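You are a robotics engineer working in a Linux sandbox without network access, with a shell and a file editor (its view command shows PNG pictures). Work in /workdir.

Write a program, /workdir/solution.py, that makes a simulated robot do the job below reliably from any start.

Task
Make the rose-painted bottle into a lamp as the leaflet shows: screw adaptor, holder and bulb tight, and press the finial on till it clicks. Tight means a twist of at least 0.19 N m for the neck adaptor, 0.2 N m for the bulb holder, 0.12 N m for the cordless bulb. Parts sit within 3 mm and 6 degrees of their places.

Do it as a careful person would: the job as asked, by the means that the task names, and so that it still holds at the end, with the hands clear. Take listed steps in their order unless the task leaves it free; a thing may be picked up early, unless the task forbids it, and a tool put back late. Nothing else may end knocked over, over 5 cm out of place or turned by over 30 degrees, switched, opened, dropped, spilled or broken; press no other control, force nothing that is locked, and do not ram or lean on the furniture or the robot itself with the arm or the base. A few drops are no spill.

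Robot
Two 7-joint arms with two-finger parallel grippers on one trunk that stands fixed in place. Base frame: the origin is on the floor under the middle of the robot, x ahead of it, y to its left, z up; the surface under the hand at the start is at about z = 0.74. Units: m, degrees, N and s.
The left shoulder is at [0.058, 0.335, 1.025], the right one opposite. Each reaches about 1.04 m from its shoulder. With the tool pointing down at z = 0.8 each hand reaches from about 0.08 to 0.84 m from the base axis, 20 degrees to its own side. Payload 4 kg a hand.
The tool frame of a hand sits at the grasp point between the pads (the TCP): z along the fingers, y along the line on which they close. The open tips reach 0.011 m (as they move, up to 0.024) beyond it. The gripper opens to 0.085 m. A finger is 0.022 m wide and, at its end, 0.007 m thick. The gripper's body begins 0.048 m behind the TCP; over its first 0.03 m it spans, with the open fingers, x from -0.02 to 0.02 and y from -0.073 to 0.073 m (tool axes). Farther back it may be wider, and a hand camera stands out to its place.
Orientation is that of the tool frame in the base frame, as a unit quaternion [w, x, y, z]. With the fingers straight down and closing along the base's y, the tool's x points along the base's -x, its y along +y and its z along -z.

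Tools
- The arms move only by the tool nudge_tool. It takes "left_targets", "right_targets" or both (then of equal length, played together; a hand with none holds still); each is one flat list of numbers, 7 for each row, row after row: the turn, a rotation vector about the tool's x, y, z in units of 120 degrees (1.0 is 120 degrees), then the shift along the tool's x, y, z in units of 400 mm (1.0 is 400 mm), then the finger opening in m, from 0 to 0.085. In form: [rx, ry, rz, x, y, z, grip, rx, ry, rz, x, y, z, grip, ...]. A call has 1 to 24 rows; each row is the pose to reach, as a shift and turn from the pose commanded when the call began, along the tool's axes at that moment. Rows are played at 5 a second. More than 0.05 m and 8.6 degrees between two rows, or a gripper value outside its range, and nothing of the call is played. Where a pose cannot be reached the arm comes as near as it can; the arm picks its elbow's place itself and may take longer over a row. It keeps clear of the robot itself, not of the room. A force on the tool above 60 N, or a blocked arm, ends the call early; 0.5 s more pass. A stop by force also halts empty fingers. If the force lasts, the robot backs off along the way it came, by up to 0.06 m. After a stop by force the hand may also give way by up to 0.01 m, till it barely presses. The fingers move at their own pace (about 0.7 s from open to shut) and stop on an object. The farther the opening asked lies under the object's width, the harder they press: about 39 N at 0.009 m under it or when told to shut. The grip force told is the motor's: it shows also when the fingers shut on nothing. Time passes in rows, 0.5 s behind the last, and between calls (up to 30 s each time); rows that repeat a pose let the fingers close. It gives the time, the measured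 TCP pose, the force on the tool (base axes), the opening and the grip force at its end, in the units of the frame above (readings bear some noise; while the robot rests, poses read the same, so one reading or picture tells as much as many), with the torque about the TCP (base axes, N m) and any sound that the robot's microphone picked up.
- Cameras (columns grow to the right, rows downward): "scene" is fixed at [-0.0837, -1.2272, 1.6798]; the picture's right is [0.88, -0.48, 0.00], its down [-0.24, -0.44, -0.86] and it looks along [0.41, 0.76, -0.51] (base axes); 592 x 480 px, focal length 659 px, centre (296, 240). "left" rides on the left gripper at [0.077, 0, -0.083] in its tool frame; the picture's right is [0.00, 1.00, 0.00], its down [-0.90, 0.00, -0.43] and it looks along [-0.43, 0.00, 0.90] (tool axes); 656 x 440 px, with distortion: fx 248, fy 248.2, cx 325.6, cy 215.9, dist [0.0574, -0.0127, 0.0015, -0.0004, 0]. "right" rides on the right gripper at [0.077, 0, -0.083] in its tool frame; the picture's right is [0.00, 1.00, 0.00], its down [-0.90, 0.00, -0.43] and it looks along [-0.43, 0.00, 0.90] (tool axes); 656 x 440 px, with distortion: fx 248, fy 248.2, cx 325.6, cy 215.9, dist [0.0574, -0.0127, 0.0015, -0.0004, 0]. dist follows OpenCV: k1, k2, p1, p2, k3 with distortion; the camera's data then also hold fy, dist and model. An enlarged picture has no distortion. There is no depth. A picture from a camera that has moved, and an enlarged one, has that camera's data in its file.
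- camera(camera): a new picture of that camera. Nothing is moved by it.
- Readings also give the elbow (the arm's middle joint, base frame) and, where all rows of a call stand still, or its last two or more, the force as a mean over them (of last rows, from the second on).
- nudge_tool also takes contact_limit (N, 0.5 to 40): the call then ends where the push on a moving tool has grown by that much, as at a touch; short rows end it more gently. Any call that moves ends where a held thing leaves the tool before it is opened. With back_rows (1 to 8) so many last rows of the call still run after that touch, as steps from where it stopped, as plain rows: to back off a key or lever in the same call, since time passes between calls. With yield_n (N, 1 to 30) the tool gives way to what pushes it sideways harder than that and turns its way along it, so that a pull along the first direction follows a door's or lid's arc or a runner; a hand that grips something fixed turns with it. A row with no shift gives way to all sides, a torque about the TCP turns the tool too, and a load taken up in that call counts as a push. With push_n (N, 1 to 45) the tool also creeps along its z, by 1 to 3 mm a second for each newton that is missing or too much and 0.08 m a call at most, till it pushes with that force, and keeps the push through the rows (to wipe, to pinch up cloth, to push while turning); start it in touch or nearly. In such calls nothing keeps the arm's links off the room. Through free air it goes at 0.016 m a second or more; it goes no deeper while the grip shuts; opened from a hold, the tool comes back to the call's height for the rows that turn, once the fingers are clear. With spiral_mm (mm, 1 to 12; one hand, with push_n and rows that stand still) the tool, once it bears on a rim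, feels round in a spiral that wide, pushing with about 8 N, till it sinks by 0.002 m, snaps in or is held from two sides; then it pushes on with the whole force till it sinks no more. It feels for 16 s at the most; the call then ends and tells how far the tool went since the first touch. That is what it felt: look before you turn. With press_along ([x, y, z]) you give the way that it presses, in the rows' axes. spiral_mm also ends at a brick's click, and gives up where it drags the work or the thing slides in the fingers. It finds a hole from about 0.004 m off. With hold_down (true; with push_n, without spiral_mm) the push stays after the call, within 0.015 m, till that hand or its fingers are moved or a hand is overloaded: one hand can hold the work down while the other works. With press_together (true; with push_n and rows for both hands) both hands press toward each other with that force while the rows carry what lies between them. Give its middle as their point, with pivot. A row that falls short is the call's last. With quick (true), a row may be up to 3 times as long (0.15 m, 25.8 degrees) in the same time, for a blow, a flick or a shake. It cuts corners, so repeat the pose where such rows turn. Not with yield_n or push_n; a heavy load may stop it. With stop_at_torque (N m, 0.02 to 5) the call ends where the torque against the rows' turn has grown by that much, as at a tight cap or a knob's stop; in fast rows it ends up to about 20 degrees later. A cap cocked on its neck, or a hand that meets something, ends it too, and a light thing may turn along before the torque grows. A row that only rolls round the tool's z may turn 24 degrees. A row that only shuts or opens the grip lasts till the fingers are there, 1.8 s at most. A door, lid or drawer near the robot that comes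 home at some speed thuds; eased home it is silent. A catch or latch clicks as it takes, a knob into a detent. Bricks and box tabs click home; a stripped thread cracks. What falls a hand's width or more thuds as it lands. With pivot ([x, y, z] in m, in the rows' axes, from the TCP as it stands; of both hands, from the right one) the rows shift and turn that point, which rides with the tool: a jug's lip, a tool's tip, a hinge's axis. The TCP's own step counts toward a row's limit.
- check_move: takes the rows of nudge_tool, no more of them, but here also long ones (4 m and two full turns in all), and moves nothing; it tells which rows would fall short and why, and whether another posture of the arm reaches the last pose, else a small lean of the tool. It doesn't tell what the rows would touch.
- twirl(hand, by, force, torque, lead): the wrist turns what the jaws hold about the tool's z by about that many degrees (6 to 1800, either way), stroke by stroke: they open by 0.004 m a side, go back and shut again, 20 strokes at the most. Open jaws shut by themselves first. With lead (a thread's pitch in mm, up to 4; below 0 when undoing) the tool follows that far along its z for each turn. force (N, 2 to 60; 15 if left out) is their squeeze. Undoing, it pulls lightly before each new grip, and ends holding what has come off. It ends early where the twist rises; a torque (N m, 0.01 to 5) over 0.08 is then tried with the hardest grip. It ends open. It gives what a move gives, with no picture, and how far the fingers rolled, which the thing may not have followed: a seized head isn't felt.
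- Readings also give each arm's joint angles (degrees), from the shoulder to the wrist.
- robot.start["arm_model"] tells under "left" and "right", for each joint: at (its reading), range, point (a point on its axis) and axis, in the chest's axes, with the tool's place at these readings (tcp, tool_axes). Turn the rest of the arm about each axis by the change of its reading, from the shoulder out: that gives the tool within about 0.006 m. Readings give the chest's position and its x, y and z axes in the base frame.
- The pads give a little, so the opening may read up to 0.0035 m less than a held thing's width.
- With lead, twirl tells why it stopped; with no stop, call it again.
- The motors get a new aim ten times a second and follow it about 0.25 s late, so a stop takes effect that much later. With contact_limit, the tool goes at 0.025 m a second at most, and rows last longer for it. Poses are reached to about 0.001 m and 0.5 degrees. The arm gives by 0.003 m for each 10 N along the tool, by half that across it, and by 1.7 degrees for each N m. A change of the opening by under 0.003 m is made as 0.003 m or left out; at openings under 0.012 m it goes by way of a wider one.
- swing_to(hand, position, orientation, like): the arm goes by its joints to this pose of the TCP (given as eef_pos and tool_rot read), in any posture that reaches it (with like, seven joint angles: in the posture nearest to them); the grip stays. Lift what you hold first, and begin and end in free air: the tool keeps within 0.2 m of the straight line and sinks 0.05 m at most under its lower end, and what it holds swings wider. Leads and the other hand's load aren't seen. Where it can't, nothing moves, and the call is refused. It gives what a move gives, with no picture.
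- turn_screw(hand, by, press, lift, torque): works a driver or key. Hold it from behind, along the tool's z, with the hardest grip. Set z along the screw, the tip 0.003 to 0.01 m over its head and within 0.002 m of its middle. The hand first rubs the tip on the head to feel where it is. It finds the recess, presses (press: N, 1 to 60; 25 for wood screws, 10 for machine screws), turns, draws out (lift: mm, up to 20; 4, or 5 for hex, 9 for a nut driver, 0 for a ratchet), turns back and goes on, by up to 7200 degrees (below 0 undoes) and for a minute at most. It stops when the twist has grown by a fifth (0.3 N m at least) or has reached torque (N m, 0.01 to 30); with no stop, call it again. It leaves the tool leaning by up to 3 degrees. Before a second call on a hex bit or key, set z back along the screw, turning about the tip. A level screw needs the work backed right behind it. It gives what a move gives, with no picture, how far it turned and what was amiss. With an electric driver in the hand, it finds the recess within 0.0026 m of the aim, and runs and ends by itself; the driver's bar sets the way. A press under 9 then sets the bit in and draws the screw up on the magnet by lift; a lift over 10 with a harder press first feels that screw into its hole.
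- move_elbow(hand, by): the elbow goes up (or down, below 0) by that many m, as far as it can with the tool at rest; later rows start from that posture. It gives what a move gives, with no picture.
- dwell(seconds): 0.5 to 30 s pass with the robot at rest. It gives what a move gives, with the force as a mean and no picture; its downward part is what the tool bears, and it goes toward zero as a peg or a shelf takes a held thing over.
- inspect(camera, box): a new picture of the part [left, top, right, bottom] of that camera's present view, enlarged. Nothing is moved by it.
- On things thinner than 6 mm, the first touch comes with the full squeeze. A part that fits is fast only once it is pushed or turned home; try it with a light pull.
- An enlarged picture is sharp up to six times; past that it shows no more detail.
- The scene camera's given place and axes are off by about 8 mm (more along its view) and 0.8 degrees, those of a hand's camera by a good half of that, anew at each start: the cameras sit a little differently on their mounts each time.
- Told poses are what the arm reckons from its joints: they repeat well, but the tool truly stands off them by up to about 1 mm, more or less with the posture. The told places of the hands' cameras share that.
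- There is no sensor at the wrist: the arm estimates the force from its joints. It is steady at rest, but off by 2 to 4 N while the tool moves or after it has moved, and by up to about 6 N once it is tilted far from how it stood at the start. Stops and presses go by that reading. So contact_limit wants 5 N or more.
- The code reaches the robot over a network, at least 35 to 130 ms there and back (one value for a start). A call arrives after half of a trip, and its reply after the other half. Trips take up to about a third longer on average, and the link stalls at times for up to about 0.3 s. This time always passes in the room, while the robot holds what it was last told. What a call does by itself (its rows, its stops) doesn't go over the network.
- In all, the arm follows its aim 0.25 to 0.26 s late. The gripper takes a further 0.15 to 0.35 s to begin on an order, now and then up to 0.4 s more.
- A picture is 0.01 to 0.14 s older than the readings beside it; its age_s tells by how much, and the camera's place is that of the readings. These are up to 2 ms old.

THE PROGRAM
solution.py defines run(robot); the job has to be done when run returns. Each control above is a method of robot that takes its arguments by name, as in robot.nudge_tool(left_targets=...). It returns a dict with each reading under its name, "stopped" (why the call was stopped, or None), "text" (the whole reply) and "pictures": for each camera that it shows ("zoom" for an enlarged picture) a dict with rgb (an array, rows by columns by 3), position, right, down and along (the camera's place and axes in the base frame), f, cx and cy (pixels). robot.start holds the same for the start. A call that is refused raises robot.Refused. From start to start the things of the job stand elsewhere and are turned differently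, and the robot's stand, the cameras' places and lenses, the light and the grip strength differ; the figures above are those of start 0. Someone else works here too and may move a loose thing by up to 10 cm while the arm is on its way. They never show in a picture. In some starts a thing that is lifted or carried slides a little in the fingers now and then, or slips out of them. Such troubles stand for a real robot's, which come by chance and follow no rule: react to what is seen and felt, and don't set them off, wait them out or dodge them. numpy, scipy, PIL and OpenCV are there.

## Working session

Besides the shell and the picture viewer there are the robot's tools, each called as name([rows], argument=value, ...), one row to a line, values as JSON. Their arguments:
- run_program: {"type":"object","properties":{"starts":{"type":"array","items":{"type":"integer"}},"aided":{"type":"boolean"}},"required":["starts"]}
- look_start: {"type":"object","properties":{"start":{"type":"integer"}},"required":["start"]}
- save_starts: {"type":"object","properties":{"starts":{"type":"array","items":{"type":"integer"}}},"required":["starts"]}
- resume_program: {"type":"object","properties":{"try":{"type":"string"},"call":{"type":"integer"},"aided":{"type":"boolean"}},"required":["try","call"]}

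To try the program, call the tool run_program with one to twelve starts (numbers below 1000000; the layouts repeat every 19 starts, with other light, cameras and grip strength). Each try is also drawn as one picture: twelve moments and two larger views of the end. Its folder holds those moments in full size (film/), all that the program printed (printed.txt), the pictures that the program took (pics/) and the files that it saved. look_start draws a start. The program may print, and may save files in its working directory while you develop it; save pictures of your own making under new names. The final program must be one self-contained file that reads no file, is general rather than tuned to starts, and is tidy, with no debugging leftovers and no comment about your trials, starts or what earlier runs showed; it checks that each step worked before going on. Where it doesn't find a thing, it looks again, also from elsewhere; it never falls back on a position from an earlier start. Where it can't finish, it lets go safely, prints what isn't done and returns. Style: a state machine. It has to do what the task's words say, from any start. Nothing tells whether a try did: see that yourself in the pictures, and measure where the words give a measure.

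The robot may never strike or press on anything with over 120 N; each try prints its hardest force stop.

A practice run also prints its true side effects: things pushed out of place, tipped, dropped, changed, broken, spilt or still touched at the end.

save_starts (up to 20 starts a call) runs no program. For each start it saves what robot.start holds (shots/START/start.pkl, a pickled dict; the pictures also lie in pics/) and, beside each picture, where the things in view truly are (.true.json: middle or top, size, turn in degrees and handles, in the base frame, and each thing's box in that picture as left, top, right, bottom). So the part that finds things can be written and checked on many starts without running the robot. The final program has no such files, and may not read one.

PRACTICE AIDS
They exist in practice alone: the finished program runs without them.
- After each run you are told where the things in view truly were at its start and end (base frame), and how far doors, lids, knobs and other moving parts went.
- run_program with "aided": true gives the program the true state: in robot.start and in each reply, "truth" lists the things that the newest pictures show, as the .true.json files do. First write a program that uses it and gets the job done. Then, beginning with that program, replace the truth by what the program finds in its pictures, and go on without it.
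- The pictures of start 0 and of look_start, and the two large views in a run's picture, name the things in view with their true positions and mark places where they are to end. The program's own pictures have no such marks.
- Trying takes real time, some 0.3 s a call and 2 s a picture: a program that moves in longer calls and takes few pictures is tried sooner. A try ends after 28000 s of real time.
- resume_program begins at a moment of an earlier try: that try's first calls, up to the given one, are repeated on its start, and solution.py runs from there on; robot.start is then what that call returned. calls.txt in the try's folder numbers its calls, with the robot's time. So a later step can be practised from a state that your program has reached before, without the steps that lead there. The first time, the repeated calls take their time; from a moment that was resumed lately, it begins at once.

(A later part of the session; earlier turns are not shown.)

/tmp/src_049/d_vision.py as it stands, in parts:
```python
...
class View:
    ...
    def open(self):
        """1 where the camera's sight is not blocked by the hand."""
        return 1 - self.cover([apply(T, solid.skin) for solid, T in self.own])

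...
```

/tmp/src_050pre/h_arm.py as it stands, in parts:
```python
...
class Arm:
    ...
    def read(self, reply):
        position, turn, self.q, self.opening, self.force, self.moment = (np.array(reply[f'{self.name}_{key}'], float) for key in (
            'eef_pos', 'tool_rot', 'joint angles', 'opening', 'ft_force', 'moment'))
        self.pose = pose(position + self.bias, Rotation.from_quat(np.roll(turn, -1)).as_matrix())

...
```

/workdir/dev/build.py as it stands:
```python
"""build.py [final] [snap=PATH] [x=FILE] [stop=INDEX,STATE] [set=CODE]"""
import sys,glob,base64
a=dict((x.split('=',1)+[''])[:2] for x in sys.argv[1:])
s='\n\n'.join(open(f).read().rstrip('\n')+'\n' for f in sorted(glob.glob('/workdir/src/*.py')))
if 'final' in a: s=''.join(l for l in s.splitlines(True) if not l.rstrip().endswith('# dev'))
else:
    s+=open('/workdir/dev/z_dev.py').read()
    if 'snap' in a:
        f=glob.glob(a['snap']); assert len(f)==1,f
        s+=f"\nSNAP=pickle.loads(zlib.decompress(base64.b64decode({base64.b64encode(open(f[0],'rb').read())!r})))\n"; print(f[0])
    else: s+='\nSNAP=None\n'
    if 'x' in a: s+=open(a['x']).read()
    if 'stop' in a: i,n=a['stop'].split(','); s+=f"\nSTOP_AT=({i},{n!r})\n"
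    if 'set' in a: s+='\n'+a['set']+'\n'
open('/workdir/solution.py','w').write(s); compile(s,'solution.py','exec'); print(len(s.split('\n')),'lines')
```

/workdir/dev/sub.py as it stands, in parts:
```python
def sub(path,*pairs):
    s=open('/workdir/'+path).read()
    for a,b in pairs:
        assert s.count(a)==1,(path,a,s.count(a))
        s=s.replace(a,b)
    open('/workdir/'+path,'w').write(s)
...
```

```bash
cd /workdir && cat src/h_arm.py
```

```text
# ---------------------------------------------------------------- the arms

class Trouble(Exception):
    """A step went wrong."""


class Lost(Trouble):
    """A part is not where it was."""

    def __init__(self, part):
        super().__init__(f'the {part.kind.name} is not where it was')
        self.part = part


class Arm:
    """One arm with its hand and camera: readings, straight moves, pictures, and free paths through the air."""
    SWIVELS, FLIPS = np.radians(np.arange(-100, 101, 20)), np.array([1.0, -1.0])
    SIDE_RAYS = np.array([0.25 * unit(heading(a) - 0.55 * UP) for a in range(0, 360, 15)])
    MARGIN = 0.025

    def __init__(self, robot, name, world):
        self.robot, self.name, self.world, self.other = robot, name, world, None
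        self.side = 1 if name == 'left' else -1
        self.chain = Chain(robot.start['arm_model'][name], np.array(robot.start['chest position']))
        self.lens = robot.start['pictures'][name]
        self.mount, self.wood, self.bias = MOUNT, (0, 0), np.zeros(3)
        self.asked, self.grip, self.part, self.hold, self.failures = WIDE, None, None, None, 0
        self.random = np.random.default_rng(0)
        self.read(robot.start)

    def read(self, reply):
        position, turn, self.q, self.opening, self.force, self.moment = (np.array(reply[f'{self.name}_{key}'], float) for key in (
            'eef_pos', 'tool_rot', 'joint angles', 'opening', 'ft_force', 'moment'))
        self.pose = pose(position + self.bias, Rotation.from_quat(np.roll(turn, -1)).as_matrix())

    def call(self, control, **arguments):
        reply = getattr(self.robot, control)(**arguments)
        self.read(reply)
        self.other.read(reply)
        self.world.sounds += str(reply.get('heard', ''))
        return reply

    def failure(self, what):
        """A trouble of this arm's own, which makes another posture or the other arm the likelier choice."""
        self.failures += 1
        return Trouble(f'the {self.name} arm {what}')

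    def heed(self, stopped=None):
        if self.dropped():
            raise Trouble('it slipped out of the hand')
        if stopped:
            raise self.failure(f'was stopped: {stopped}')

    # Straight moves

    def play(self, rows, base, **options):
        """Plays tool poses as rows from the base pose; returns why the call was stopped, if it was."""
        steps = [np.r_[rotvec(D[:3, :3]) / 120, D[:3, 3] / 0.4, self.asked] for D in inv(base) @ np.array(rows)]
        return self.call('nudge_tool', **{f'{self.name}_targets': np.concatenate(steps).round(6).tolist()}, **options)['stopped']

    def slide(self, goal, row=0.03, **options):
        """Moves the tool along a straight line in rows of at most this length; returns why it was stopped, if it was."""
        distance, turn = apart(self.pose, goal)
        count = int(max(distance / row, turn / 7)) + 1
        rows = [between(self.pose, goal, k / count) for k in range(count + 1)]
        for k in range(0, count, 24):
            stopped = self.play(rows[k + 1:k + 25], rows[k], **options)
            if stopped:
                return stopped
        return None

    def move(self, goal, within=3 * MM, row=0.03):
        """Moves the tool through free air, and corrects what is left over."""
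        for _ in range(4):
            self.heed(self.slide(goal, row))
            distance, turn = apart(self.pose, goal)
            if distance < within and turn < 0.3 + within / MM / 2:
                return
        if distance > within + 2 * MM or turn > 3:
            raise self.failure('falls short')

    def feel(self, goal, row=5 * MM, limit=6):
        """Moves the tool till it touches something; returns how far it is short of the goal."""
        way, free, short = unit(goal[:3, 3] - self.pose[:3, 3]), self.force, np.inf
        for _ in range(3):
            stopped = self.slide(goal, row, contact_limit=limit)
            before, short = short, float((goal[:3, 3] - self.pose[:3, 3]) @ way)
            self.heed()
            if not stopped or min(short, before - short) < MM or (free - self.force) @ way > limit / 2:
                break
        return short

    # The hand

    def set_opening(self, opening):
        self.asked = opening
        self.play([self.pose], self.pose)

    def pinches(self):
        """Whether the shut fingers stand as far apart as the grasp is wide."""
        return -min(8 * MM, 0.7 * self.grip.width) < self.opening - self.grip.width < 3 * MM

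    def dropped(self):
        return self.part is not None and not self.pinches()

    def dangles(self):
        """Whether the part has slid so far that it hangs by the fingertips, and would not bear being carried about."""
        return apply(self.hold, self.grip.point)[2] > tip(self.opening) - 2 * MM

    def take(self, grip, tool):
        """Comes down the tool's axis to a grasp and shuts the hand."""
        self.travel(tool @ along(-min(grip.stand_off, apart(self.pose, tool)[0])), self.q)
        self.grip = grip
        if self.feel(tool) > 2 * MM:
            raise Trouble('the hand meets something')
        if apart(self.pose, tool)[0] > 0.4 * MM:
            self.slide(tool)
        self.set_opening(0.0)
        print('grasp', self.opening / MM, self.force)  # dev
        if not self.pinches():
            raise Trouble('the grasp missed')

    def let_go(self):
        """Opens the hand and draws it back from its grasp."""
        grip, self.grip, self.part = self.grip, None, None
        self.set_opening(grip.opening)
        self.slide(self.pose @ along(-grip.stand_off), row=0.015)

    # Pictures

    def shoot(self, box):
        """An enlarged picture, once the arm has come to rest; its camera's data give the tool's pose more finely than the readings."""
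        self.call('dwell', seconds=0.5)
        picture = self.robot.inspect(camera=self.name, box=[int(edge) for edge in box])['pictures']['zoom']
        axes = Rotation.from_matrix(np.c_[picture['right'], picture['down'], picture['along']]).as_matrix()
        tool = pose(picture['position'], axes) @ inv(MOUNT)
        self.bias, self.pose = self.bias + tool[:3, 3] - self.pose[:3, 3], tool
        return picture

    def frame(self, points):
        """The box of the camera's picture that holds the points (tool frame)."""
        local = apply(inv(MOUNT), points)
        pixels = self.lens['f'] * local[:, :2] / np.maximum(local[:, 2:], 0.03) + (self.lens['cx'], self.lens['cy'])
        size = np.array(self.lens['rgb'].shape[1::-1])
        half = np.clip(np.ptp(pixels, axis=0) / 2 + 18, 37, size / 2)
        middle = np.clip((pixels.min(0) + pixels.max(0)) / 2, half, size - half)
        return np.r_[middle - half, middle + half]

    def own(self):
        """The solids of the hand and of what it holds, in the tool frame."""
        if self.part is None:
            return hand_solids(self.asked)
        return hand_solids(self.opening) + self.part.kind.at(self.hold)

    def look(self, points=None):
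        """A view of the points, or a wide view."""
        picture = self.shoot((106, 0, 546, 298) if points is None else self.frame(apply(inv(self.pose), points)))
        return View(picture, self.pose @ self.mount, moved(self.own(), self.pose), self.wood)

    def look_at_load(self):
        """A view, in the tool frame, of the part in the hand."""
        picture = self.shoot(self.frame(apply(self.hold, self.part.kind.skin)))
        return View(picture, self.mount, hand_solids(self.opening), self.wood)

    # Clearance

    def balls(self):
        """Balls (x, y, z, radius) that fill the hand and what it holds, in the tool frame."""
        if self.part is None:
            return hand_balls(self.asked)
        return np.concatenate([hand_balls(self.opening), self.part.kind.balls(self.hold)])

    def body(self):
        """The arm as an obstacle: its fixed column, its links and its hand."""
        balls, links = self.balls(), (self.chain.column, self.chain.forward(self.q)[1])
        links = [Balls(np.c_[points, np.full(len(points), LINK_RADIUS)]) for points in links]
        return placed(links, np.eye(4)) + [(Balls(balls[balls[:, 3] > 4 * MM]), self.pose)]

    def room(self, centres, radii, shy=True, without=()):
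        """The clearance of balls from things and, with a wider berth, from the other arm: all of it if shy, else its column."""
        room = np.minimum(self.world.room(centres, without), self.world.clutter(centres) + 0.01)
        return np.minimum(room, clearance(self.other.body()[:None if shy else 1], centres, 0.13) - 0.02) - radii

    def arm_room(self, T, links, shy=True):
        """The clearance of the links from things, and of wrist and hand from the arm's own column and upper arm."""
        hand = apply(T, [(0, 0, -0.02), (0, 0, -0.1), (0.06, 0, -0.11), (0, 0, -0.19)])
        near = np.concatenate([np.broadcast_to(self.chain.column, links.shape[:-2] + (5, 3)), links[..., :4, :]], -2)
        own = norm(np.concatenate([hand, links[..., 9:, :]], -2)[..., None, :] - near[..., None, :, :]).min((-1, -2)) - 2 * LINK_RADIUS
        return np.minimum(own, self.room(links, LINK_RADIUS, shy).min(-1))

    def posture_room(self, q):
        (T, links), balls = self.chain.forward(q), self.balls()
        return np.minimum(self.arm_room(T, links), self.room(apply(T, balls[:, :3]), balls[:, 3]).min(-1))

    # Postures and paths

    def postures(self, paths, shy=True, haste=0.4):
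        """For each short path of tool poses (paths, poses, 4, 4): the best posture for its first pose, and that one's cost."""
        q, room = self.chain.inverse(paths[:, None, None], self.SWIVELS[:, None, None], self.FLIPS[:, None])
        room = np.where(np.abs(q - q[..., :1, :]).max((-1, -2)) < 75, room.min(-1), -1)
        bent = np.abs(q[..., [1, 5]]).min((-1, -2))
        q = q[..., 0, :]
        cost = np.where(room > 2, 2 * ramp(-room, -25, 0) ** 2 + 0.5 * ramp(-bent, -25, 0) + haste * np.abs(q - self.q).max(-1) / 90
                        + 0.3 * (self.SWIVELS[:, None] - 0.4 * self.side) ** 2, np.inf)
        able = np.isfinite(cost)
        if able.any():
            gap = self.arm_room(*self.chain.forward(q[able]), shy)
            cost[able] += np.where(gap > -0.02, 4 * ramp(-gap, -0.04, 0.02) ** 2, np.inf)
            cost[able] += self.failures * self.random.uniform(0.7, 2, len(paths))[able.nonzero()[0]]
        cost, q = cost.reshape(len(paths), -1), q.reshape(len(paths), -1, 7)
        return q[np.arange(len(paths)), cost.argmin(1)], cost.min(1)

    def reaches(self, tools, q):
        """Which tool poses the arm reaches by a short move from a posture."""
        swivel, flip = self.chain.manner(q)
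        found, room = self.chain.inverse(tools[..., None, :, :], swivel + np.array([-0.2, 0, 0.2]), flip)
        return ((room > 3) & (np.abs(found - q).max(-1) < 60)).any(-1)

    def route(self, goal, margin=MARGIN):
        """Postures from the present one to the goal, with free straight joint moves between them; if need be, with less margin."""
        ends, limits = np.array([self.q, goal]), (self.chain.low + 5, self.chain.high - 5)
        nodes = [ends]
        for q in ends:
            T = self.chain.forward(q)[0]
            retreats = (np.zeros(3), -0.08 * T[:3, 2], 0.1 * unit(flat(self.chain.shoulder - T[:3, 3])))
            rises = np.array([h * UP + back for h in (0, 0.05, 0.12, 0.25) for back in retreats][1:])
            raised, room = self.chain.inverse(shifted(T, rises), *self.chain.manner(q))
            near = self.random.choice([q, *raised[room > 2]], 40) + 8 * self.random.normal(size=(40, 7))
            nodes += [raised[room > 2], near.clip(*limits)]
        spread = np.array([25, 20, 20, 20, 25, 25, 25]) * self.random.normal(size=(150, 7)) * self.random.uniform(0.5, 1.8, (150, 1))
        between_ends = self.q + self.random.uniform(0, 1, (150, 1)) * (goal - self.q) + spread - (0, 12, 0, 0, 0, 0, 0)
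        nodes = np.concatenate(nodes + [between_ends.clip(*limits)])
        end_room = self.posture_room(ends)

        def free(q):
            slack = end_room[:, None] - 3 * MM + 0.6 * MM * np.maximum(np.abs(q - ends[:, None])[..., :6].max(-1) - 3, 0)
            return self.posture_room(q) >= np.minimum(margin, slack.min(0))

        nodes = nodes[free(nodes)]
        lengths = cdist(nodes, nodes, 'chebyshev') + 0.3 * cdist(nodes, nodes) + 20
        checked = set()
        for _ in range(400):
            before = dijkstra(lengths, indices=0, return_predecessors=True)[1]
            if before[1] < 0:
                break
            path = [1]
            while path[0]:
                path.insert(0, before[path[0]])
            for a, b in zip(path, path[1:]):
                count = 2 + int(np.abs(nodes[a] - nodes[b]).max() / 2)
                if (a, b) not in checked and not free(np.linspace(nodes[a], nodes[b], count)).all():
                    lengths[a, b] = lengths[b, a] = np.inf
                    break
                checked.add((a, b))
            else:
                return nodes[path]
        if margin < 6 * MM:
            raise self.failure('finds no free way')
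        return self.route(goal, margin - 5 * MM)

    def pieces(self, start, end):
        """A straight joint move, cut so that the tool keeps close to a straight line in each piece."""
        line = self.chain.forward(np.linspace(start, end, 11))[0][:, :3, 3]
        if norm(line - np.linspace(line[0], line[-1], 11)).max() < 0.1 and line[:, 2].min() > line[[0, -1], 2].min() - 0.025:
            return [end]
        return self.pieces(start, (start + end) / 2) + self.pieces((start + end) / 2, end)

    def travel(self, goal, like):
        """Goes round all obstacles to a tool pose, in the manner of a posture."""
        q, room = self.chain.inverse(goal, *self.chain.manner(like))
        q = q if room > 1 else like
        line = np.array([between(self.pose, goal, share) for share in np.linspace(0, 1, 9)])
        balls = self.balls()
        if np.abs(q - self.q).max() < 45:
            room = self.room(apply(line, balls[:, :3]), balls[:, 3]).min(-1)
            if self.reaches(line, self.q).all() and room.min() > min(room[0] - MM, room[-1] - MM, self.MARGIN):
                return self.move(goal)
        route = self.route(q)
        stops = [stop for a, b in zip(route, route[1:]) for stop in self.pieces(a, b)]
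        for stop in stops:
            self.swing(stop, goal if stop is stops[-1] else None)

    def swing(self, q, T=None):
        """Goes by the joints to a posture, or to a tool pose near it; in two halves if the whole is refused."""
        T = self.chain.forward(q)[0] if T is None else T
        try:
            stopped = self.call('swing_to', hand=self.name, position=(T[:3, 3] - self.bias).tolist(), like=q.tolist(),
                                orientation=np.roll(Rotation.from_matrix(T[:3, :3]).as_quat(), 1).tolist())['stopped']
        except self.robot.Refused:
            if np.abs(q - self.q).max() < 25:
                return self.move(T)
            self.swing((self.q + q) / 2)
            return self.swing(q, T)
        self.heed(stopped)

    def go_to_best(self, tools, costs=0):
        """Travels to the most convenient of several tool poses."""
        balls = self.balls()
        q, cost = self.postures(tools[:, None])
        room = self.room(apply(tools, balls[:, :3]), balls[:, 3]).min(-1)
        cost = cost + costs + np.where(room > 0.01, 5 * ramp(-room, -2 * self.MARGIN, 0), np.inf)
        if not np.isfinite(cost.min()):
            raise self.failure('cannot reach there')
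        self.travel(tools[cost.argmin()], q[cost.argmin()])

    def park(self, aside=0.52):
        """Takes the arm out of the other one's way."""
        place = np.array([0.33, aside * self.side, 1.1])
        if norm(self.pose[:3, 3] - place) > 0.05:
            self.go_to_best(np.array([pose(place, rot(UP, yaw) @ DOWN) for yaw in range(0, 360, 20)]))

    def face(self, point, rays, costs):
        """Brings the camera to where its wide view has a point in the middle, at the end of one of the rays."""
        sight, spins = unit(MOUNT[:3, :3] @ (0, -0.25, 1)), [rot(UP, yaw) @ DOWN for yaw in range(0, 360, 30)]
        tools = [pose(point - ray, align(R @ sight, ray) @ R) @ pose(-MOUNT[:3, 3]) for ray in rays for R in spins]
        self.go_to_best(np.array(tools), np.repeat(costs, len(spins)))

    def overlook(self, point, height):
        """A wide view of the table round a point, from about this far above it."""
        ways = list(itertools.product((0, 0.1), (-15, 0, 15, 30, 45)))
        out = unit(flat(point - self.chain.shoulder))
        self.face(point, [(height + higher) * (np.tan(np.radians(lean)) * out - UP) for higher, lean in ways],
                  [(lean / 25) ** 2 + 30 * higher for higher, lean in ways])
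        return self.look()

    def side_views(self, points):
        """Two views of the points from the side, at about a right angle to each other."""
        middle, rays, views = points.mean(0), self.SIDE_RAYS, []
        for _ in range(2):
            alike = sum(unit(flat(rays)) @ unit(flat(middle - view.camera[:3, 3])) for view in views)
            self.face(middle, rays, np.zeros(len(rays)) + 8 * alike ** 2)
            views.append(self.look(points))
        return views
```

```bash
cd /workdir && grep -n "moment" src/*.py dev/z_dev.py; python - <<'EOF'
exec(open('dev/sub.py').read())
sub('src/h_arm.py',
("""        position, turn, self.q, self.opening, self.force, self.moment = (np.array(reply[f'{self.name}_{key}'], float) for key in (
            'eef_pos', 'tool_rot', 'joint angles', 'opening', 'ft_force', 'moment'))""",
"""        position, turn, self.q, self.opening, self.force = (np.array(reply[f'{self.name}_{key}'], float) for key in (
            'eef_pos', 'tool_rot', 'joint angles', 'opening', 'ft_force'))"""))
EOF
python dev/build.py final; python -c "import solution"; head -24 solution.py; md5sum solution.py; cp solution.py /tmp/final_050.py; free -m
```

```text
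src/h_arm.py:32:        position, turn, self.q, self.opening, self.force, self.moment = (np.array(reply[f'{self.name}_{key}'], float) for key in (
src/h_arm.py:33:            'eef_pos', 'tool_rot', 'joint angles', 'opening', 'ft_force', 'moment'))
dev/z_dev.py:20:                say(name,h,'STOP' if r.get('stopped') else '',(r.get('stopped') or '')[:150],extra,r.get(h+'_eef_pos'),'F',r.get(h+'_ft_force'),'M',r.get(h+'_moment'),'o',r.get(h+'_opening'))
1997 lines
"""Builds the bottle lamp of the leaflet with two arms.

A state machine runs the leaflet's steps in order. Every part is found by fitting its model to the
edges in pictures from the hand cameras; every step is checked, and done again where it failed.
Poses are 4 x 4 matrices in the base frame; lengths are in metres, outlines of parts in millimetres.
"""
import collections
import contextlib
import functools
import itertools

import cv2
import numpy as np
from scipy import ndimage
from scipy.sparse.csgraph import dijkstra
from scipy.spatial.distance import cdist
from scipy.spatial.transform import Rotation

MM = 0.001
X, Y, UP = np.eye(3)
DOWN = np.diag([-1.0, 1.0, -1.0])


# ---------------------------------------------------------------- geometry
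8cd948256d36df2d08bcd75dda5ae901  solution.py
               total        used        free      shared  buff/cache   available
Mem:            3984         420        3451          13         370        3564
Swap:              0           0           0
```

run_program(starts=[200,201,202,203,204,205,206,207,208,209,210,211], aided=false)

```text
start 200: the program ran to its end; ended at 1375 s after 785 calls; force stops 0; side effects: none; picture: runs/050_start200/film.png
truly, at the start (base frame, m): lamp foot middle [0.458, 0.015, 0.763], turned -4.0 degrees; lamp bottle middle [0.598, 0.08, 0.824], turned 4.0 degrees; brass dish middle [0.572, -0.194, 0.753], turned -80.0 degrees; wooden bead middle [0.484, 0.142, 0.755], turned 119.0 degrees; wooden bead middle [0.34, -0.231, 0.755], turned -55.0 degrees; wooden bead middle [0.315, 0.164, 0.747], turned 3.0 degrees; shade base middle [0.473, 0.235, 0.758], turned -90.0 degrees; shade panel middle [0.431, -0.265, 0.796], turned -90.0 degrees; shade panel middle [0.467, -0.265, 0.796], turned -90.0 degrees; shade panel middle [0.503, -0.265, 0.796], turned -90.0 degrees; shade panel middle [0.539, -0.265, 0.796], turned -90.0 degrees; shade roof middle [0.515, 0.35, 0.769], turned -90.0 degrees; neck adaptor middle [0.628, -0.082, 0.756], turned -66.0 degrees; bulb holder middle [0.546, -0.12, 0.766], turned -135.0 degrees; cordless bulb middle [0.393, -0.175, 0.762], turned 135.0 degrees; finial middle [0.416, 0.382, 0.759], turned 15.0 degrees
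truly, at the end (base frame, m): lamp foot middle [0.457, 0.015, 0.763], turned -4.0 degrees; lamp bottle middle [0.456, 0.015, 0.836], turned -28.0 degrees; brass dish middle [0.456, 0.016, 0.92], turned -20.0 degrees; wooden bead middle [0.456, 0.015, 0.957], turned 109.0 degrees; wooden bead middle [0.456, 0.015, 0.944], turned -8.0 degrees; wooden bead middle [0.457, 0.016, 0.931], turned 6.0 degrees; shade base middle [0.457, 0.015, 0.972], turned -138.0 degrees; shade panel middle [0.481, -0.012, 1.011], turned -138.0 degrees; shade panel middle [0.431, 0.043, 1.011], turned -138.0 degrees; shade panel middle [0.43, -0.009, 1.011], turned -48.0 degrees; shade roof middle [0.456, 0.015, 1.069], turned -138.0 degrees; neck adaptor middle [0.456, 0.015, 0.938], turned -119.0 degrees; bulb holder middle [0.456, 0.015, 0.984], turned 165.0 degrees; cordless bulb middle [0.456, 0.015, 1.014], turned 58.0 degrees; finial middle [0.456, 0.015, 1.094], turned 101.0 degrees; tea towel middle [0.416, -0.481, 0.759], its own corners [[0.417, -0.431, 0.741], [0.495, -0.577, 0.742], [0.46, -0.56, 0.772], [0.311, -0.374, 0.741]], 24% lying open
step 12: it slid in the hand

start 201: the program ran to its end; ended at 1422 s after 797 calls; force stops 0; side effects: none; picture: runs/050_start201/film.png
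truly, at the start (base frame, m): lamp foot middle [0.487, 0.094, 0.763], turned 116.0 degrees; lamp bottle middle [0.517, 0.284, 0.824], turned -81.0 degrees; brass dish middle [0.438, -0.021, 0.753], turned 34.0 degrees; wooden bead middle [0.349, 0.266, 0.755], turned -164.0 degrees; wooden bead middle [0.486, -0.145, 0.755], turned 114.0 degrees; wooden bead middle [0.27, 0.131, 0.747], turned -21.0 degrees; shade base middle [0.423, 0.285, 0.758], turned -90.0 degrees; shade panel middle [0.381, -0.215, 0.796], turned -90.0 degrees; shade panel middle [0.417, -0.215, 0.796], turned -90.0 degrees; shade panel middle [0.453, -0.215, 0.796], turned -90.0 degrees; shade panel middle [0.489, -0.215, 0.796], turned -90.0 degrees; shade roof middle [0.435, 0.414, 0.769], turned -141.0 degrees; neck adaptor middle [0.551, -0.214, 0.762], turned -6.0 degrees; bulb holder middle [0.536, -0.047, 0.766], turned -142.0 degrees; cordless bulb middle [0.375, -0.039, 0.762], turned 7.0 degrees; finial middle [0.368, 0.139, 0.759], turned -39.0 degrees
truly, at the end (base frame, m): lamp foot middle [0.488, 0.094, 0.763], turned 116.0 degrees; lamp bottle middle [0.488, 0.094, 0.836], turned -115.0 degrees; brass dish middle [0.488, 0.094, 0.92], turned 29.0 degrees; wooden bead middle [0.488, 0.094, 0.931], turned 170.0 degrees; wooden bead middle [0.488, 0.094, 0.944], turned -172.0 degrees; wooden bead middle [0.488, 0.094, 0.957], turned -11.0 degrees; shade base middle [0.488, 0.094, 0.972], turned -95.0 degrees; shade panel middle [0.525, 0.092, 1.011], turned -95.0 degrees; shade panel middle [0.491, 0.132, 1.011], turned -5.0 degrees; shade panel middle [0.452, 0.097, 1.011], turned -95.0 degrees; shade panel middle [0.485, 0.057, 1.011], turned -5.0 degrees; shade roof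 middle [0.488, 0.095, 1.069], turned 175.0 degrees; neck adaptor middle [0.488, 0.094, 0.938], turned -50.0 degrees; bulb holder middle [0.488, 0.094, 0.984], turned -128.0 degrees; cordless bulb middle [0.488, 0.094, 1.014], turned -108.0 degrees; finial middle [0.488, 0.095, 1.094], turned 48.0 degrees
step 15: the finial is not where it was

start 202: the program ran to its end; ended at 1439 s after 813 calls; force stops 0; side effects: none; picture: runs/050_start202/film.png
truly, at the start (base frame, m): lamp foot middle [0.468, -0.128, 0.763], turned -73.0 degrees; lamp bottle middle [0.558, 0.116, 0.824], turned -85.0 degrees; brass dish middle [0.534, -0.246, 0.753], turned 130.0 degrees; wooden bead middle [0.334, -0.079, 0.755], turned 111.0 degrees; wooden bead middle [0.546, -0.314, 0.755], turned 137.0 degrees; wooden bead middle [0.366, 0.237, 0.755], turned 52.0 degrees; shade base middle [0.375, 0.084, 0.758], turned 1.0 degrees; shade panel middle [0.381, -0.415, 0.796], turned -90.0 degrees; shade panel middle [0.417, -0.415, 0.796], turned -90.0 degrees; shade panel middle [0.453, -0.415, 0.796], turned -90.0 degrees; shade panel middle [0.489, -0.415, 0.796], turned -90.0 degrees; shade roof middle [0.465, 0.2, 0.769], turned -90.0 degrees; neck adaptor middle [0.593, -0.362, 0.756], turned 47.0 degrees; bulb holder middle [0.488, -0.338, 0.766], turned -21.0 degrees; cordless bulb middle [0.303, -0.192, 0.762], turned -34.0 degrees; finial middle [0.305, 0.159, 0.759], turned 1.0 degrees
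truly, at the end (base frame, m): lamp foot middle [0.469, -0.128, 0.763], turned -73.0 degrees; lamp bottle middle [0.47, -0.128, 0.836], turned -128.0 degrees; brass dish middle [0.47, -0.128, 0.92], turned 164.0 degrees; wooden bead middle [0.47, -0.128, 0.957], turned 159.0 degrees; wooden bead middle [0.47, -0.128, 0.944], turned 142.0 degrees; wooden bead middle [0.469, -0.127, 0.931], turned 66.0 degrees; shade base middle [0.47, -0.127, 0.972], turned 71.0 degrees; shade panel middle [0.482, -0.094, 1.011], turned -19.0 degrees; shade panel middle [0.435, -0.116, 1.011], turned -109.0 degrees; shade panel middle [0.458, -0.162, 1.011], turned -19.0 degrees; shade panel middle [0.503, -0.139, 1.011], turned -109.0 degrees; shade roof middle [0.469, -0.127, 1.069], turned -109.0 degrees; neck adaptor middle [0.47, -0.128, 0.938], turned -24.0 degrees; bulb holder middle [0.47, -0.128, 0.984], turned -70.0 degrees; cordless bulb middle [0.47, -0.128, 1.014], turned 88.0 degrees; finial middle [0.469, -0.127, 1.094], turned -70.0 degrees
step 5: the white bead is not where it was

start 203: the program ran to its end; ended at 1460 s after 801 calls; force stops 0; side effects: none; picture: runs/050_start203/film.png
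truly, at the start (base frame, m): lamp foot middle [0.545, 0.048, 0.763], turned 36.0 degrees; lamp bottle middle [0.686, 0.068, 0.824], turned -13.0 degrees; brass dish middle [0.446, -0.224, 0.753], turned 106.0 degrees; wooden bead middle [0.428, 0.197, 0.751], turned 73.0 degrees; wooden bead middle [0.635, -0.175, 0.755], turned -135.0 degrees; wooden bead middle [0.476, 0.258, 0.755], turned -147.0 degrees; shade base middle [0.6, 0.22, 0.758], turned -172.0 degrees; shade panel middle [0.531, -0.265, 0.796], turned -90.0 degrees; shade panel middle [0.567, -0.265, 0.796], turned -90.0 degrees; shade panel middle [0.603, -0.265, 0.796], turned -90.0 degrees; shade panel middle [0.639, -0.265, 0.796], turned -90.0 degrees; shade roof middle [0.557, 0.384, 0.769], turned 76.0 degrees; neck adaptor middle [0.612, -0.396, 0.753], turned -177.0 degrees; bulb holder middle [0.628, -0.068, 0.766], turned -159.0 degrees; cordless bulb middle [0.69, -0.229, 0.762], turned -145.0 degrees; finial middle [0.463, 0.335, 0.759], turned -24.0 degrees
truly, at the end (base frame, m): lamp foot middle [0.546, 0.047, 0.763], turned 37.0 degrees; lamp bottle middle [0.547, 0.047, 0.836], turned -47.0 degrees; brass dish middle [0.547, 0.047, 0.92], turned 37.0 degrees; wooden bead middle [0.547, 0.047, 0.957], turned -53.0 degrees; wooden bead middle [0.546, 0.047, 0.944], turned -123.0 degrees; wooden bead middle [0.547, 0.046, 0.931], turned -168.0 degrees; shade base middle [0.546, 0.047, 0.972], turned -166.0 degrees; shade panel middle [0.581, 0.056, 1.011], turned -76.0 degrees; shade panel middle [0.537, 0.082, 1.011], turned 14.0 degrees; shade panel middle [0.51, 0.037, 1.011], turned 104.0 degrees; shade panel middle [0.555, 0.01, 1.011], turned -166.0 degrees; shade roof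 middle [0.547, 0.046, 1.069], turned 105.0 degrees; neck adaptor middle [0.547, 0.047, 0.938], turned 180.0 degrees; bulb holder middle [0.547, 0.047, 0.984], turned 160.0 degrees; cordless bulb middle [0.547, 0.047, 1.014], turned -101.0 degrees; finial middle [0.547, 0.046, 1.094], turned -156.0 degrees

start 204: the program ran to its end; ended at 1457 s after 858 calls; force stops 0; side effects: none; picture: runs/050_start204/film.png
truly, at the start (base frame, m): lamp foot middle [0.336, -0.052, 0.763], turned 104.0 degrees; lamp bottle middle [0.569, 0.179, 0.824], turned 93.0 degrees; brass dish middle [0.51, -0.25, 0.753], turned -70.0 degrees; wooden bead middle [0.543, -0.046, 0.755], turned 60.0 degrees; wooden bead middle [0.393, -0.288, 0.755], turned 165.0 degrees; wooden bead middle [0.467, 0.03, 0.755], turned -164.0 degrees; shade base middle [0.305, 0.289, 0.758], turned -15.0 degrees; shade panel middle [0.381, -0.365, 0.796], turned -90.0 degrees; shade panel middle [0.417, -0.365, 0.796], turned -90.0 degrees; shade panel middle [0.453, -0.365, 0.796], turned -90.0 degrees; shade panel middle [0.489, -0.365, 0.796], turned -90.0 degrees; shade roof middle [0.42, 0.277, 0.769], turned -80.0 degrees; neck adaptor middle [0.564, -0.357, 0.762], turned 13.0 degrees; bulb holder middle [0.456, -0.166, 0.766], turned -99.0 degrees; cordless bulb middle [0.314, -0.329, 0.762], turned 178.0 degrees; finial middle [0.35, 0.155, 0.759], turned 29.0 degrees
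truly, at the end (base frame, m): lamp foot middle [0.336, -0.052, 0.763], turned 104.0 degrees; lamp bottle middle [0.336, -0.052, 0.836], turned 30.0 degrees; brass dish middle [0.336, -0.052, 0.92], turned -38.0 degrees; wooden bead middle [0.335, -0.052, 0.931], turned 111.0 degrees; wooden bead middle [0.336, -0.051, 0.944], turned 126.0 degrees; wooden bead middle [0.336, -0.052, 0.957], turned -118.0 degrees; shade base middle [0.336, -0.052, 0.972], turned -79.0 degrees; shade panel middle [0.373, -0.045, 1.011], turned -79.0 degrees; shade panel middle [0.328, -0.015, 1.011], turned 11.0 degrees; shade panel middle [0.299, -0.059, 1.011], turned -79.0 degrees; shade panel middle [0.343, -0.089, 1.011], turned 11.0 degrees; shade roof middle [0.335, -0.053, 1.069], turned -79.0 degrees; neck adaptor middle [0.336, -0.052, 0.938], turned -35.0 degrees; bulb holder middle [0.336, -0.052, 0.984], turned -129.0 degrees; cordless bulb middle [0.336, -0.052, 1.014], turned 90.0 degrees; finial middle [0.335, -0.053, 1.094], turned 67.0 degrees
step 10: it does not enter
step 10: it does not enter
step 10: it slid in the hand
step 12: it slid in the hand

start 205: the program ran to its end; ended at 1565 s after 872 calls; force stops 0; side effects: none; picture: runs/050_start205/film.png
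truly, at the start (base frame, m): lamp foot middle [0.267, 0.068, 0.763], turned -61.0 degrees; lamp bottle middle [0.508, 0.192, 0.824], turned 137.0 degrees; brass dish middle [0.251, -0.097, 0.753], turned 28.0 degrees; wooden bead middle [0.277, 0.425, 0.755], turned 7.0 degrees; wooden bead middle [0.294, -0.254, 0.755], turned -31.0 degrees; wooden bead middle [0.229, 0.371, 0.752], turned -71.0 degrees; shade base middle [0.394, 0.256, 0.758], turned 26.0 degrees; shade panel middle [0.331, -0.215, 0.796], turned -90.0 degrees; shade panel middle [0.367, -0.215, 0.796], turned -90.0 degrees; shade panel middle [0.403, -0.215, 0.796], turned -90.0 degrees; shade panel middle [0.439, -0.215, 0.796], turned -90.0 degrees; shade roof middle [0.361, 0.404, 0.769], turned 10.0 degrees; neck adaptor middle [0.508, -0.022, 0.762], turned 59.0 degrees; bulb holder middle [0.508, 0.038, 0.766], turned 83.0 degrees; cordless bulb middle [0.44, -0.023, 0.762], turned -22.0 degrees; finial middle [0.402, 0.163, 0.759], turned -180.0 degrees
truly, at the end (base frame, m): lamp foot middle [0.267, 0.068, 0.763], turned -61.0 degrees; lamp bottle middle [0.267, 0.068, 0.836], turned 81.0 degrees; brass dish middle [0.266, 0.069, 0.92], turned 9.0 degrees; wooden bead middle [0.266, 0.068, 0.931], turned 56.0 degrees; wooden bead middle [0.267, 0.068, 0.957], turned -8.0 degrees; shade base middle [0.267, 0.067, 0.972], turned 14.0 degrees; shade panel middle [0.301, 0.076, 1.011], turned -76.0 degrees; shade panel middle [0.258, 0.102, 1.011], turned -166.0 degrees; shade panel middle [0.23, 0.058, 1.011], turned -76.0 degrees; shade panel middle [0.276, 0.032, 1.011], turned 14.0 degrees; shade roof middle [0.267, 0.067, 1.069], turned -75.0 degrees; neck adaptor middle [0.267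, 0.068, 0.938], turned 36.0 degrees; bulb holder middle [0.267, 0.068, 0.984], turned 7.0 degrees; cordless bulb middle [0.267, 0.068, 1.015], turned 21.0 degrees; finial middle [0.267, 0.066, 1.094], turned 55.0 degrees; tea towel middle [0.316, -0.431, 0.759], its own corners [[0.317, -0.381, 0.741], [0.395, -0.527, 0.742], [0.36, -0.51, 0.772], [0.211, -0.324, 0.741]], 24% lying open
step 6: the right arm falls short
step 13: it slipped out of the hand

start 206: the program ran to its end; ended at 1423 s after 788 calls; force stops 0; side effects: none; picture: runs/050_start206/film.png
truly, at the start (base frame, m): lamp foot middle [0.412, 0.032, 0.763], turned -36.0 degrees; lamp bottle middle [0.614, 0.118, 0.824], turned 34.0 degrees; brass dish middle [0.639, -0.286, 0.752], turned 16.0 degrees; wooden bead middle [0.323, 0.361, 0.75], turned 130.0 degrees; wooden bead middle [0.383, -0.26, 0.755], turned 163.0 degrees; wooden bead middle [0.38, 0.35, 0.755], turned 71.0 degrees; shade base middle [0.473, 0.235, 0.758], turned -90.0 degrees; shade panel middle [0.431, -0.265, 0.796], turned -90.0 degrees; shade panel middle [0.467, -0.265, 0.796], turned -90.0 degrees; shade panel middle [0.503, -0.265, 0.796], turned -90.0 degrees; shade panel middle [0.539, -0.265, 0.796], turned -90.0 degrees; shade roof middle [0.515, 0.35, 0.769], turned -90.0 degrees; neck adaptor middle [0.638, -0.027, 0.758], turned -12.0 degrees; bulb holder middle [0.588, -0.101, 0.766], turned -3.0 degrees; cordless bulb middle [0.675, -0.168, 0.761], turned -123.0 degrees; finial middle [0.477, 0.144, 0.759], turned -37.0 degrees
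truly, at the end (base frame, m): lamp foot middle [0.412, 0.032, 0.763], turned -36.0 degrees; lamp bottle middle [0.412, 0.031, 0.836], turned 0.0 degrees; brass dish middle [0.412, 0.031, 0.92], turned 90.0 degrees; wooden bead middle [0.413, 0.032, 0.957], turned 111.0 degrees; wooden bead middle [0.413, 0.031, 0.931], turned 97.0 degrees; shade base middle [0.413, 0.031, 0.972], turned -78.0 degrees; shade panel middle [0.405, 0.068, 1.011], turned 12.0 degrees; shade panel middle [0.377, 0.024, 1.011], turned -78.0 degrees; shade roof middle [0.413, 0.031, 1.069], turned -78.0 degrees; neck adaptor middle [0.412, 0.031, 0.938], turned 19.0 degrees; bulb holder middle [0.412, 0.031, 0.984], turned -28.0 degrees; cordless bulb middle [0.412, 0.031, 1.014], turned -83.0 degrees; finial middle [0.413, 0.031, 1.094], turned 97.0 degrees; tea towel middle [0.416, -0.481, 0.759], its own corners [[0.417, -0.431, 0.741], [0.495, -0.577, 0.742], [0.46, -0.56, 0.772], [0.311, -0.374, 0.741]], 24% lying open

start 207: the program ran to its end; ended at 1110 s after 676 calls; force stops 0; side effects: lamp holder on the floor; picture: runs/050_start207/film.png
truly, at the start (base frame, m): lamp foot middle [0.435, -0.055, 0.763], turned -90.0 degrees; lamp bottle middle [0.578, 0.121, 0.824], turned -25.0 degrees; brass dish middle [0.581, -0.251, 0.753], turned 130.0 degrees; wooden bead middle [0.339, 0.014, 0.755], turned 63.0 degrees; wooden bead middle [0.525, -0.364, 0.755], turned -54.0 degrees; wooden bead middle [0.342, 0.28, 0.755], turned -130.0 degrees; shade base middle [0.44, 0.146, 0.758], turned -5.0 degrees; shade panel middle [0.381, -0.365, 0.796], turned -90.0 degrees; shade panel middle [0.417, -0.365, 0.796], turned -90.0 degrees; shade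 panel middle [0.453, -0.365, 0.796], turned -90.0 degrees; shade panel middle [0.489, -0.365, 0.796], turned -90.0 degrees; shade roof middle [0.465, 0.25, 0.769], turned -90.0 degrees; neck adaptor middle [0.576, -0.148, 0.756], turned -63.0 degrees; bulb holder middle [0.308, -0.118, 0.766], turned 30.0 degrees; cordless bulb middle [0.47, -0.156, 0.762], turned 90.0 degrees; finial middle [0.295, 0.132, 0.759], turned 90.0 degrees
truly, at the end (base frame, m): lamp foot middle [0.435, -0.055, 0.763], turned -90.0 degrees; lamp bottle middle [0.435, -0.055, 0.836], turned -38.0 degrees; brass dish middle [0.435, -0.056, 0.92], turned 162.0 degrees; wooden bead middle [0.436, -0.055, 0.956], turned 37.0 degrees; wooden bead middle [0.435, -0.055, 0.944], turned -51.0 degrees; wooden bead middle [0.434, -0.055, 0.931], turned -142.0 degrees; shade base middle [0.435, -0.055, 0.972], turned -45.0 degrees; shade panel middle [0.381, -0.365, 0.796], turned -90.0 degrees; shade panel middle [0.417, -0.365, 0.796], turned -90.0 degrees; shade panel middle [0.453, -0.365, 0.796], turned -90.0 degrees; shade panel middle [0.489, -0.365, 0.796], turned -90.0 degrees; shade roof middle [0.465, 0.25, 0.769], turned -90.0 degrees; neck adaptor middle [0.435, -0.055, 0.938], turned 19.0 degrees; bulb holder middle [0.302, -0.657, 0.015], turned 80.0 degrees; cordless bulb middle [0.47, -0.156, 0.762], turned 90.0 degrees; finial middle [0.295, 0.132, 0.759], turned 90.0 degrees
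step 4: it slid in the hand
step 8: it slipped out of the hand
step 8: the bulb holder is not where it was
step 8: the bulb holder is not where it was
step 8: the bulb holder is not where it was
step 8: the bulb holder is nowhere to be seen
step 8: the bulb holder is not where it was
step 8: the bulb holder is nowhere to be seen
step 8: the bulb holder is not where it was
step 8: the bulb holder is not where it was
Not done: bulb holder, bulb, panel, panel, panel, panel, roof, finial

start 208: the program ran to its end; ended at 1378 s after 816 calls; force stops 0; side effects: none; picture: runs/050_start208/film.png
truly, at the start (base frame, m): lamp foot middle [0.391, 0.04, 0.763], turned 150.0 degrees; lamp bottle middle [0.625, 0.116, 0.824], turned -49.0 degrees; brass dish middle [0.46, -0.08, 0.753], turned -27.0 degrees; wooden bead middle [0.542, 0.145, 0.755], turned -54.0 degrees; wooden bead middle [0.594, -0.033, 0.755], turned 3.0 degrees; wooden bead middle [0.44, 0.381, 0.755], turned -157.0 degrees; shade base middle [0.445, 0.214, 0.758], turned -123.0 degrees; shade panel middle [0.431, -0.265, 0.796], turned -90.0 degrees; shade panel middle [0.467, -0.265, 0.796], turned -90.0 degrees; shade panel middle [0.503, -0.265, 0.796], turned -90.0 degrees; shade panel middle [0.539, -0.265, 0.796], turned -90.0 degrees; shade roof middle [0.515, 0.35, 0.769], turned -90.0 degrees; neck adaptor middle [0.6, -0.301, 0.756], turned -20.0 degrees; bulb holder middle [0.541, -0.176, 0.766], turned -28.0 degrees; cordless bulb middle [0.543, -0.04, 0.762], turned 118.0 degrees; finial middle [0.338, 0.374, 0.759], turned -57.0 degrees
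truly, at the end (base frame, m): lamp foot middle [0.391, 0.04, 0.763], turned 149.0 degrees; lamp bottle middle [0.39, 0.04, 0.836], turned -91.0 degrees; brass dish middle [0.39, 0.04, 0.92], turned -26.0 degrees; wooden bead middle [0.391, 0.04, 0.957], turned -102.0 degrees; wooden bead middle [0.39, 0.04, 0.944], turned -11.0 degrees; wooden bead middle [0.39, 0.041, 0.931], turned -153.0 degrees; shade base middle [0.391, 0.04, 0.972], turned -169.0 degrees; shade panel middle [0.384, 0.076, 1.011], turned 11.0 degrees; shade panel middle [0.354, 0.033, 1.011], turned -79.0 degrees; shade roof middle [0.391, 0.04, 1.069], turned -79.0 degrees; neck adaptor middle [0.39, 0.04, 0.938], turned -34.0 degrees; bulb holder middle [0.39, 0.04, 0.984], turned -29.0 degrees; cordless bulb middle [0.39, 0.04, 1.014], turned 63.0 degrees; finial middle [0.391, 0.04, 1.094], turned 64.0 degrees; tea towel middle [0.416, -0.481, 0.759], its own corners [[0.417, -0.431, 0.741], [0.495, -0.577, 0.742], [0.46, -0.56, 0.772], [0.311, -0.374, 0.741]], 24% lying open
step 1: it slid in the hand
step 11: it slid in the hand
step 14: it slid in the hand

start 209: the program ran to its end; ended at 1417 s after 786 calls; force stops 0; side effects: none; picture: runs/050_start209/film.png
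truly, at the start (base frame, m): lamp foot middle [0.585, 0.045, 0.763], turned -90.0 degrees; lamp bottle middle [0.716, 0.084, 0.824], turned 62.0 degrees; brass dish middle [0.45, -0.186, 0.753], turned 21.0 degrees; wooden bead middle [0.451, 0.053, 0.755], turned 43.0 degrees; wooden bead middle [0.67, -0.251, 0.755], turned -93.0 degrees; wooden bead middle [0.427, 0.355, 0.751], turned -107.0 degrees; shade base middle [0.573, 0.235, 0.758], turned -90.0 degrees; shade panel middle [0.531, -0.265, 0.796], turned -90.0 degrees; shade panel middle [0.567, -0.265, 0.796], turned -90.0 degrees; shade panel middle [0.603, -0.265, 0.796], turned -90.0 degrees; shade panel middle [0.639, -0.265, 0.796], turned -90.0 degrees; shade roof middle [0.615, 0.35, 0.769], turned -90.0 degrees; neck adaptor middle [0.455, -0.079, 0.756], turned -92.0 degrees; bulb holder middle [0.727, -0.157, 0.766], turned 51.0 degrees; cordless bulb middle [0.543, -0.157, 0.762], turned -142.0 degrees; finial middle [0.425, 0.3, 0.754], turned 179.0 degrees
truly, at the end (base frame, m): lamp foot middle [0.585, 0.045, 0.763], turned -90.0 degrees; lamp bottle middle [0.586, 0.045, 0.836], turned 29.0 degrees; brass dish middle [0.586, 0.045, 0.92], turned 35.0 degrees; wooden bead middle [0.585, 0.046, 0.957], turned 78.0 degrees; wooden bead middle [0.586, 0.045, 0.944], turned -101.0 degrees; wooden bead middle [0.586, 0.045, 0.931], turned 158.0 degrees; shade base middle [0.585, 0.045, 0.972], turned -63.0 degrees; shade panel middle [0.619, 0.062, 1.011], turned -63.0 degrees; shade panel middle [0.569, 0.077, 1.011], turned -153.0 degrees; shade panel middle [0.553, 0.029, 1.011], turned -63.0 degrees; shade panel middle [0.602, 0.012, 1.011], turned -153.0 degrees; shade roof middle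 [0.586, 0.045, 1.069], turned -63.0 degrees; neck adaptor middle [0.586, 0.045, 0.938], turned -106.0 degrees; bulb holder middle [0.586, 0.045, 0.984], turned 56.0 degrees; cordless bulb middle [0.586, 0.045, 1.014], turned -118.0 degrees; finial middle [0.586, 0.045, 1.094], turned -176.0 degrees
step 9: the bulb is not where it was

start 210: the program ran to its end; ended at 1243 s after 640 calls; force stops 0; side effects: none; picture: runs/050_start210/film.png
truly, at the start (base frame, m): lamp foot middle [0.436, -0.058, 0.763], turned 81.0 degrees; lamp bottle middle [0.615, 0.251, 0.824], turned -33.0 degrees; brass dish middle [0.591, -0.343, 0.753], turned -116.0 degrees; wooden bead middle [0.356, 0.17, 0.755], turned -144.0 degrees; wooden bead middle [0.539, -0.268, 0.755], turned 15.0 degrees; wooden bead middle [0.319, -0.043, 0.747], turned 47.0 degrees; shade base middle [0.549, 0.138, 0.758], turned 109.0 degrees; shade panel middle [0.431, -0.365, 0.796], turned -90.0 degrees; shade panel middle [0.467, -0.365, 0.796], turned -90.0 degrees; shade panel middle [0.503, -0.365, 0.796], turned -90.0 degrees; shade panel middle [0.539, -0.365, 0.796], turned -90.0 degrees; shade roof middle [0.422, 0.282, 0.769], turned 36.0 degrees; neck adaptor middle [0.352, -0.268, 0.756], turned -101.0 degrees; bulb holder middle [0.587, -0.118, 0.766], turned 81.0 degrees; cordless bulb middle [0.52, -0.501, 0.753], turned 68.0 degrees; finial middle [0.458, 0.043, 0.759], turned 135.0 degrees
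truly, at the end (base frame, m): lamp foot middle [0.436, -0.058, 0.763], turned 81.0 degrees; lamp bottle middle [0.405, 0.029, 0.802], turned 174.0 degrees; brass dish middle [0.402, 0.113, 0.795], turned 162.0 degrees; wooden bead middle [0.4, 0.149, 0.79], turned -178.0 degrees; wooden bead middle [0.4, 0.137, 0.792], turned 2.0 degrees; wooden bead middle [0.401, 0.124, 0.793], turned 4.0 degrees; shade base middle [0.399, 0.165, 0.79], turned -87.0 degrees; shade panel middle [0.431, -0.365, 0.796], turned -90.0 degrees; shade panel middle [0.467, -0.365, 0.796], turned -90.0 degrees; shade panel middle [0.503, -0.365, 0.796], turned -90.0 degrees; shade panel middle [0.539, -0.365, 0.796], turned -90.0 degrees; shade roof middle [0.422, 0.282, 0.769], turned 36.0 degrees; neck adaptor middle [0.4, 0.13, 0.793], turned -154.0 degrees; bulb holder middle [0.398, 0.177, 0.789], turned -3.0 degrees; cordless bulb middle [0.585, -0.073, 0.762], turned -3.0 degrees; finial middle [0.458, 0.043, 0.759], turned 135.0 degrees
step 9: the bulb holder is not where it was
step 9: the bulb holder is not where it was
step 9: the bulb holder is not where it was
step 9: the bulb holder is not where it was
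step 9: the bulb holder is not where it was
step 9: no way to set it down
step 9: the bulb holder is not where it was
step 9: the bulb holder is not where it was
step 9: the bulb holder is not where it was
Not done: bulb, panel, panel, panel, panel, roof, finial

start 211: the program ran to its end; ended at 1437 s after 820 calls; force stops 0; side effects: none; picture: runs/050_start211/film.png
truly, at the start (base frame, m): lamp foot middle [0.375, 0.054, 0.763], turned 88.0 degrees; lamp bottle middle [0.61, 0.288, 0.824], turned -154.0 degrees; brass dish middle [0.578, -0.082, 0.753], turned 12.0 degrees; wooden bead middle [0.348, 0.242, 0.755], turned 16.0 degrees; wooden bead middle [0.485, -0.003, 0.755], turned 118.0 degrees; wooden bead middle [0.426, 0.419, 0.755], turned 133.0 degrees; shade base middle [0.343, 0.429, 0.758], turned 83.0 degrees; shade panel middle [0.431, -0.215, 0.796], turned -90.0 degrees; shade panel middle [0.467, -0.215, 0.796], turned -90.0 degrees; shade panel middle [0.503, -0.215, 0.796], turned -90.0 degrees; shade panel middle [0.539, -0.215, 0.796], turned -90.0 degrees; shade roof middle [0.445, 0.231, 0.769], turned 103.0 degrees; neck adaptor middle [0.615, -0.169, 0.76], turned 32.0 degrees; bulb holder middle [0.387, -0.207, 0.766], turned -96.0 degrees; cordless bulb middle [0.382, -0.145, 0.762], turned 18.0 degrees; finial middle [0.323, 0.166, 0.75], turned 110.0 degrees
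truly, at the end (base frame, m): lamp foot middle [0.375, 0.055, 0.763], turned 88.0 degrees; lamp bottle middle [0.375, 0.055, 0.836], turned -158.0 degrees; brass dish middle [0.375, 0.055, 0.92], turned 37.0 degrees; wooden bead middle [0.375, 0.055, 0.957], turned 16.0 degrees; wooden bead middle [0.375, 0.056, 0.944], turned 134.0 degrees; wooden bead middle [0.374, 0.055, 0.931], turned 129.0 degrees; shade base middle [0.375, 0.055, 0.972], turned 101.0 degrees; shade panel middle [0.369, 0.091, 1.011], turned -169.0 degrees; shade panel middle [0.339, 0.048, 1.011], turned -79.0 degrees; shade panel middle [0.381, 0.02, 1.011], turned 11.0 degrees; shade panel middle [0.41, 0.062, 1.011], turned -79.0 degrees; shade roof middle [0.374, 0.056, 1.069], turned 101.0 degrees; neck adaptor middle [0.375, 0.055, 0.938], turned -54.0 degrees; bulb holder middle [0.375, 0.055, 0.984], turned -171.0 degrees; cordless bulb middle [0.375, 0.055, 1.014], turned 46.0 degrees; finial middle [0.374, 0.056, 1.094], turned -65.0 degrees
step 5: the grasp missed
step 5: the white bead is not where it was
step 11: it slid in the hand
```

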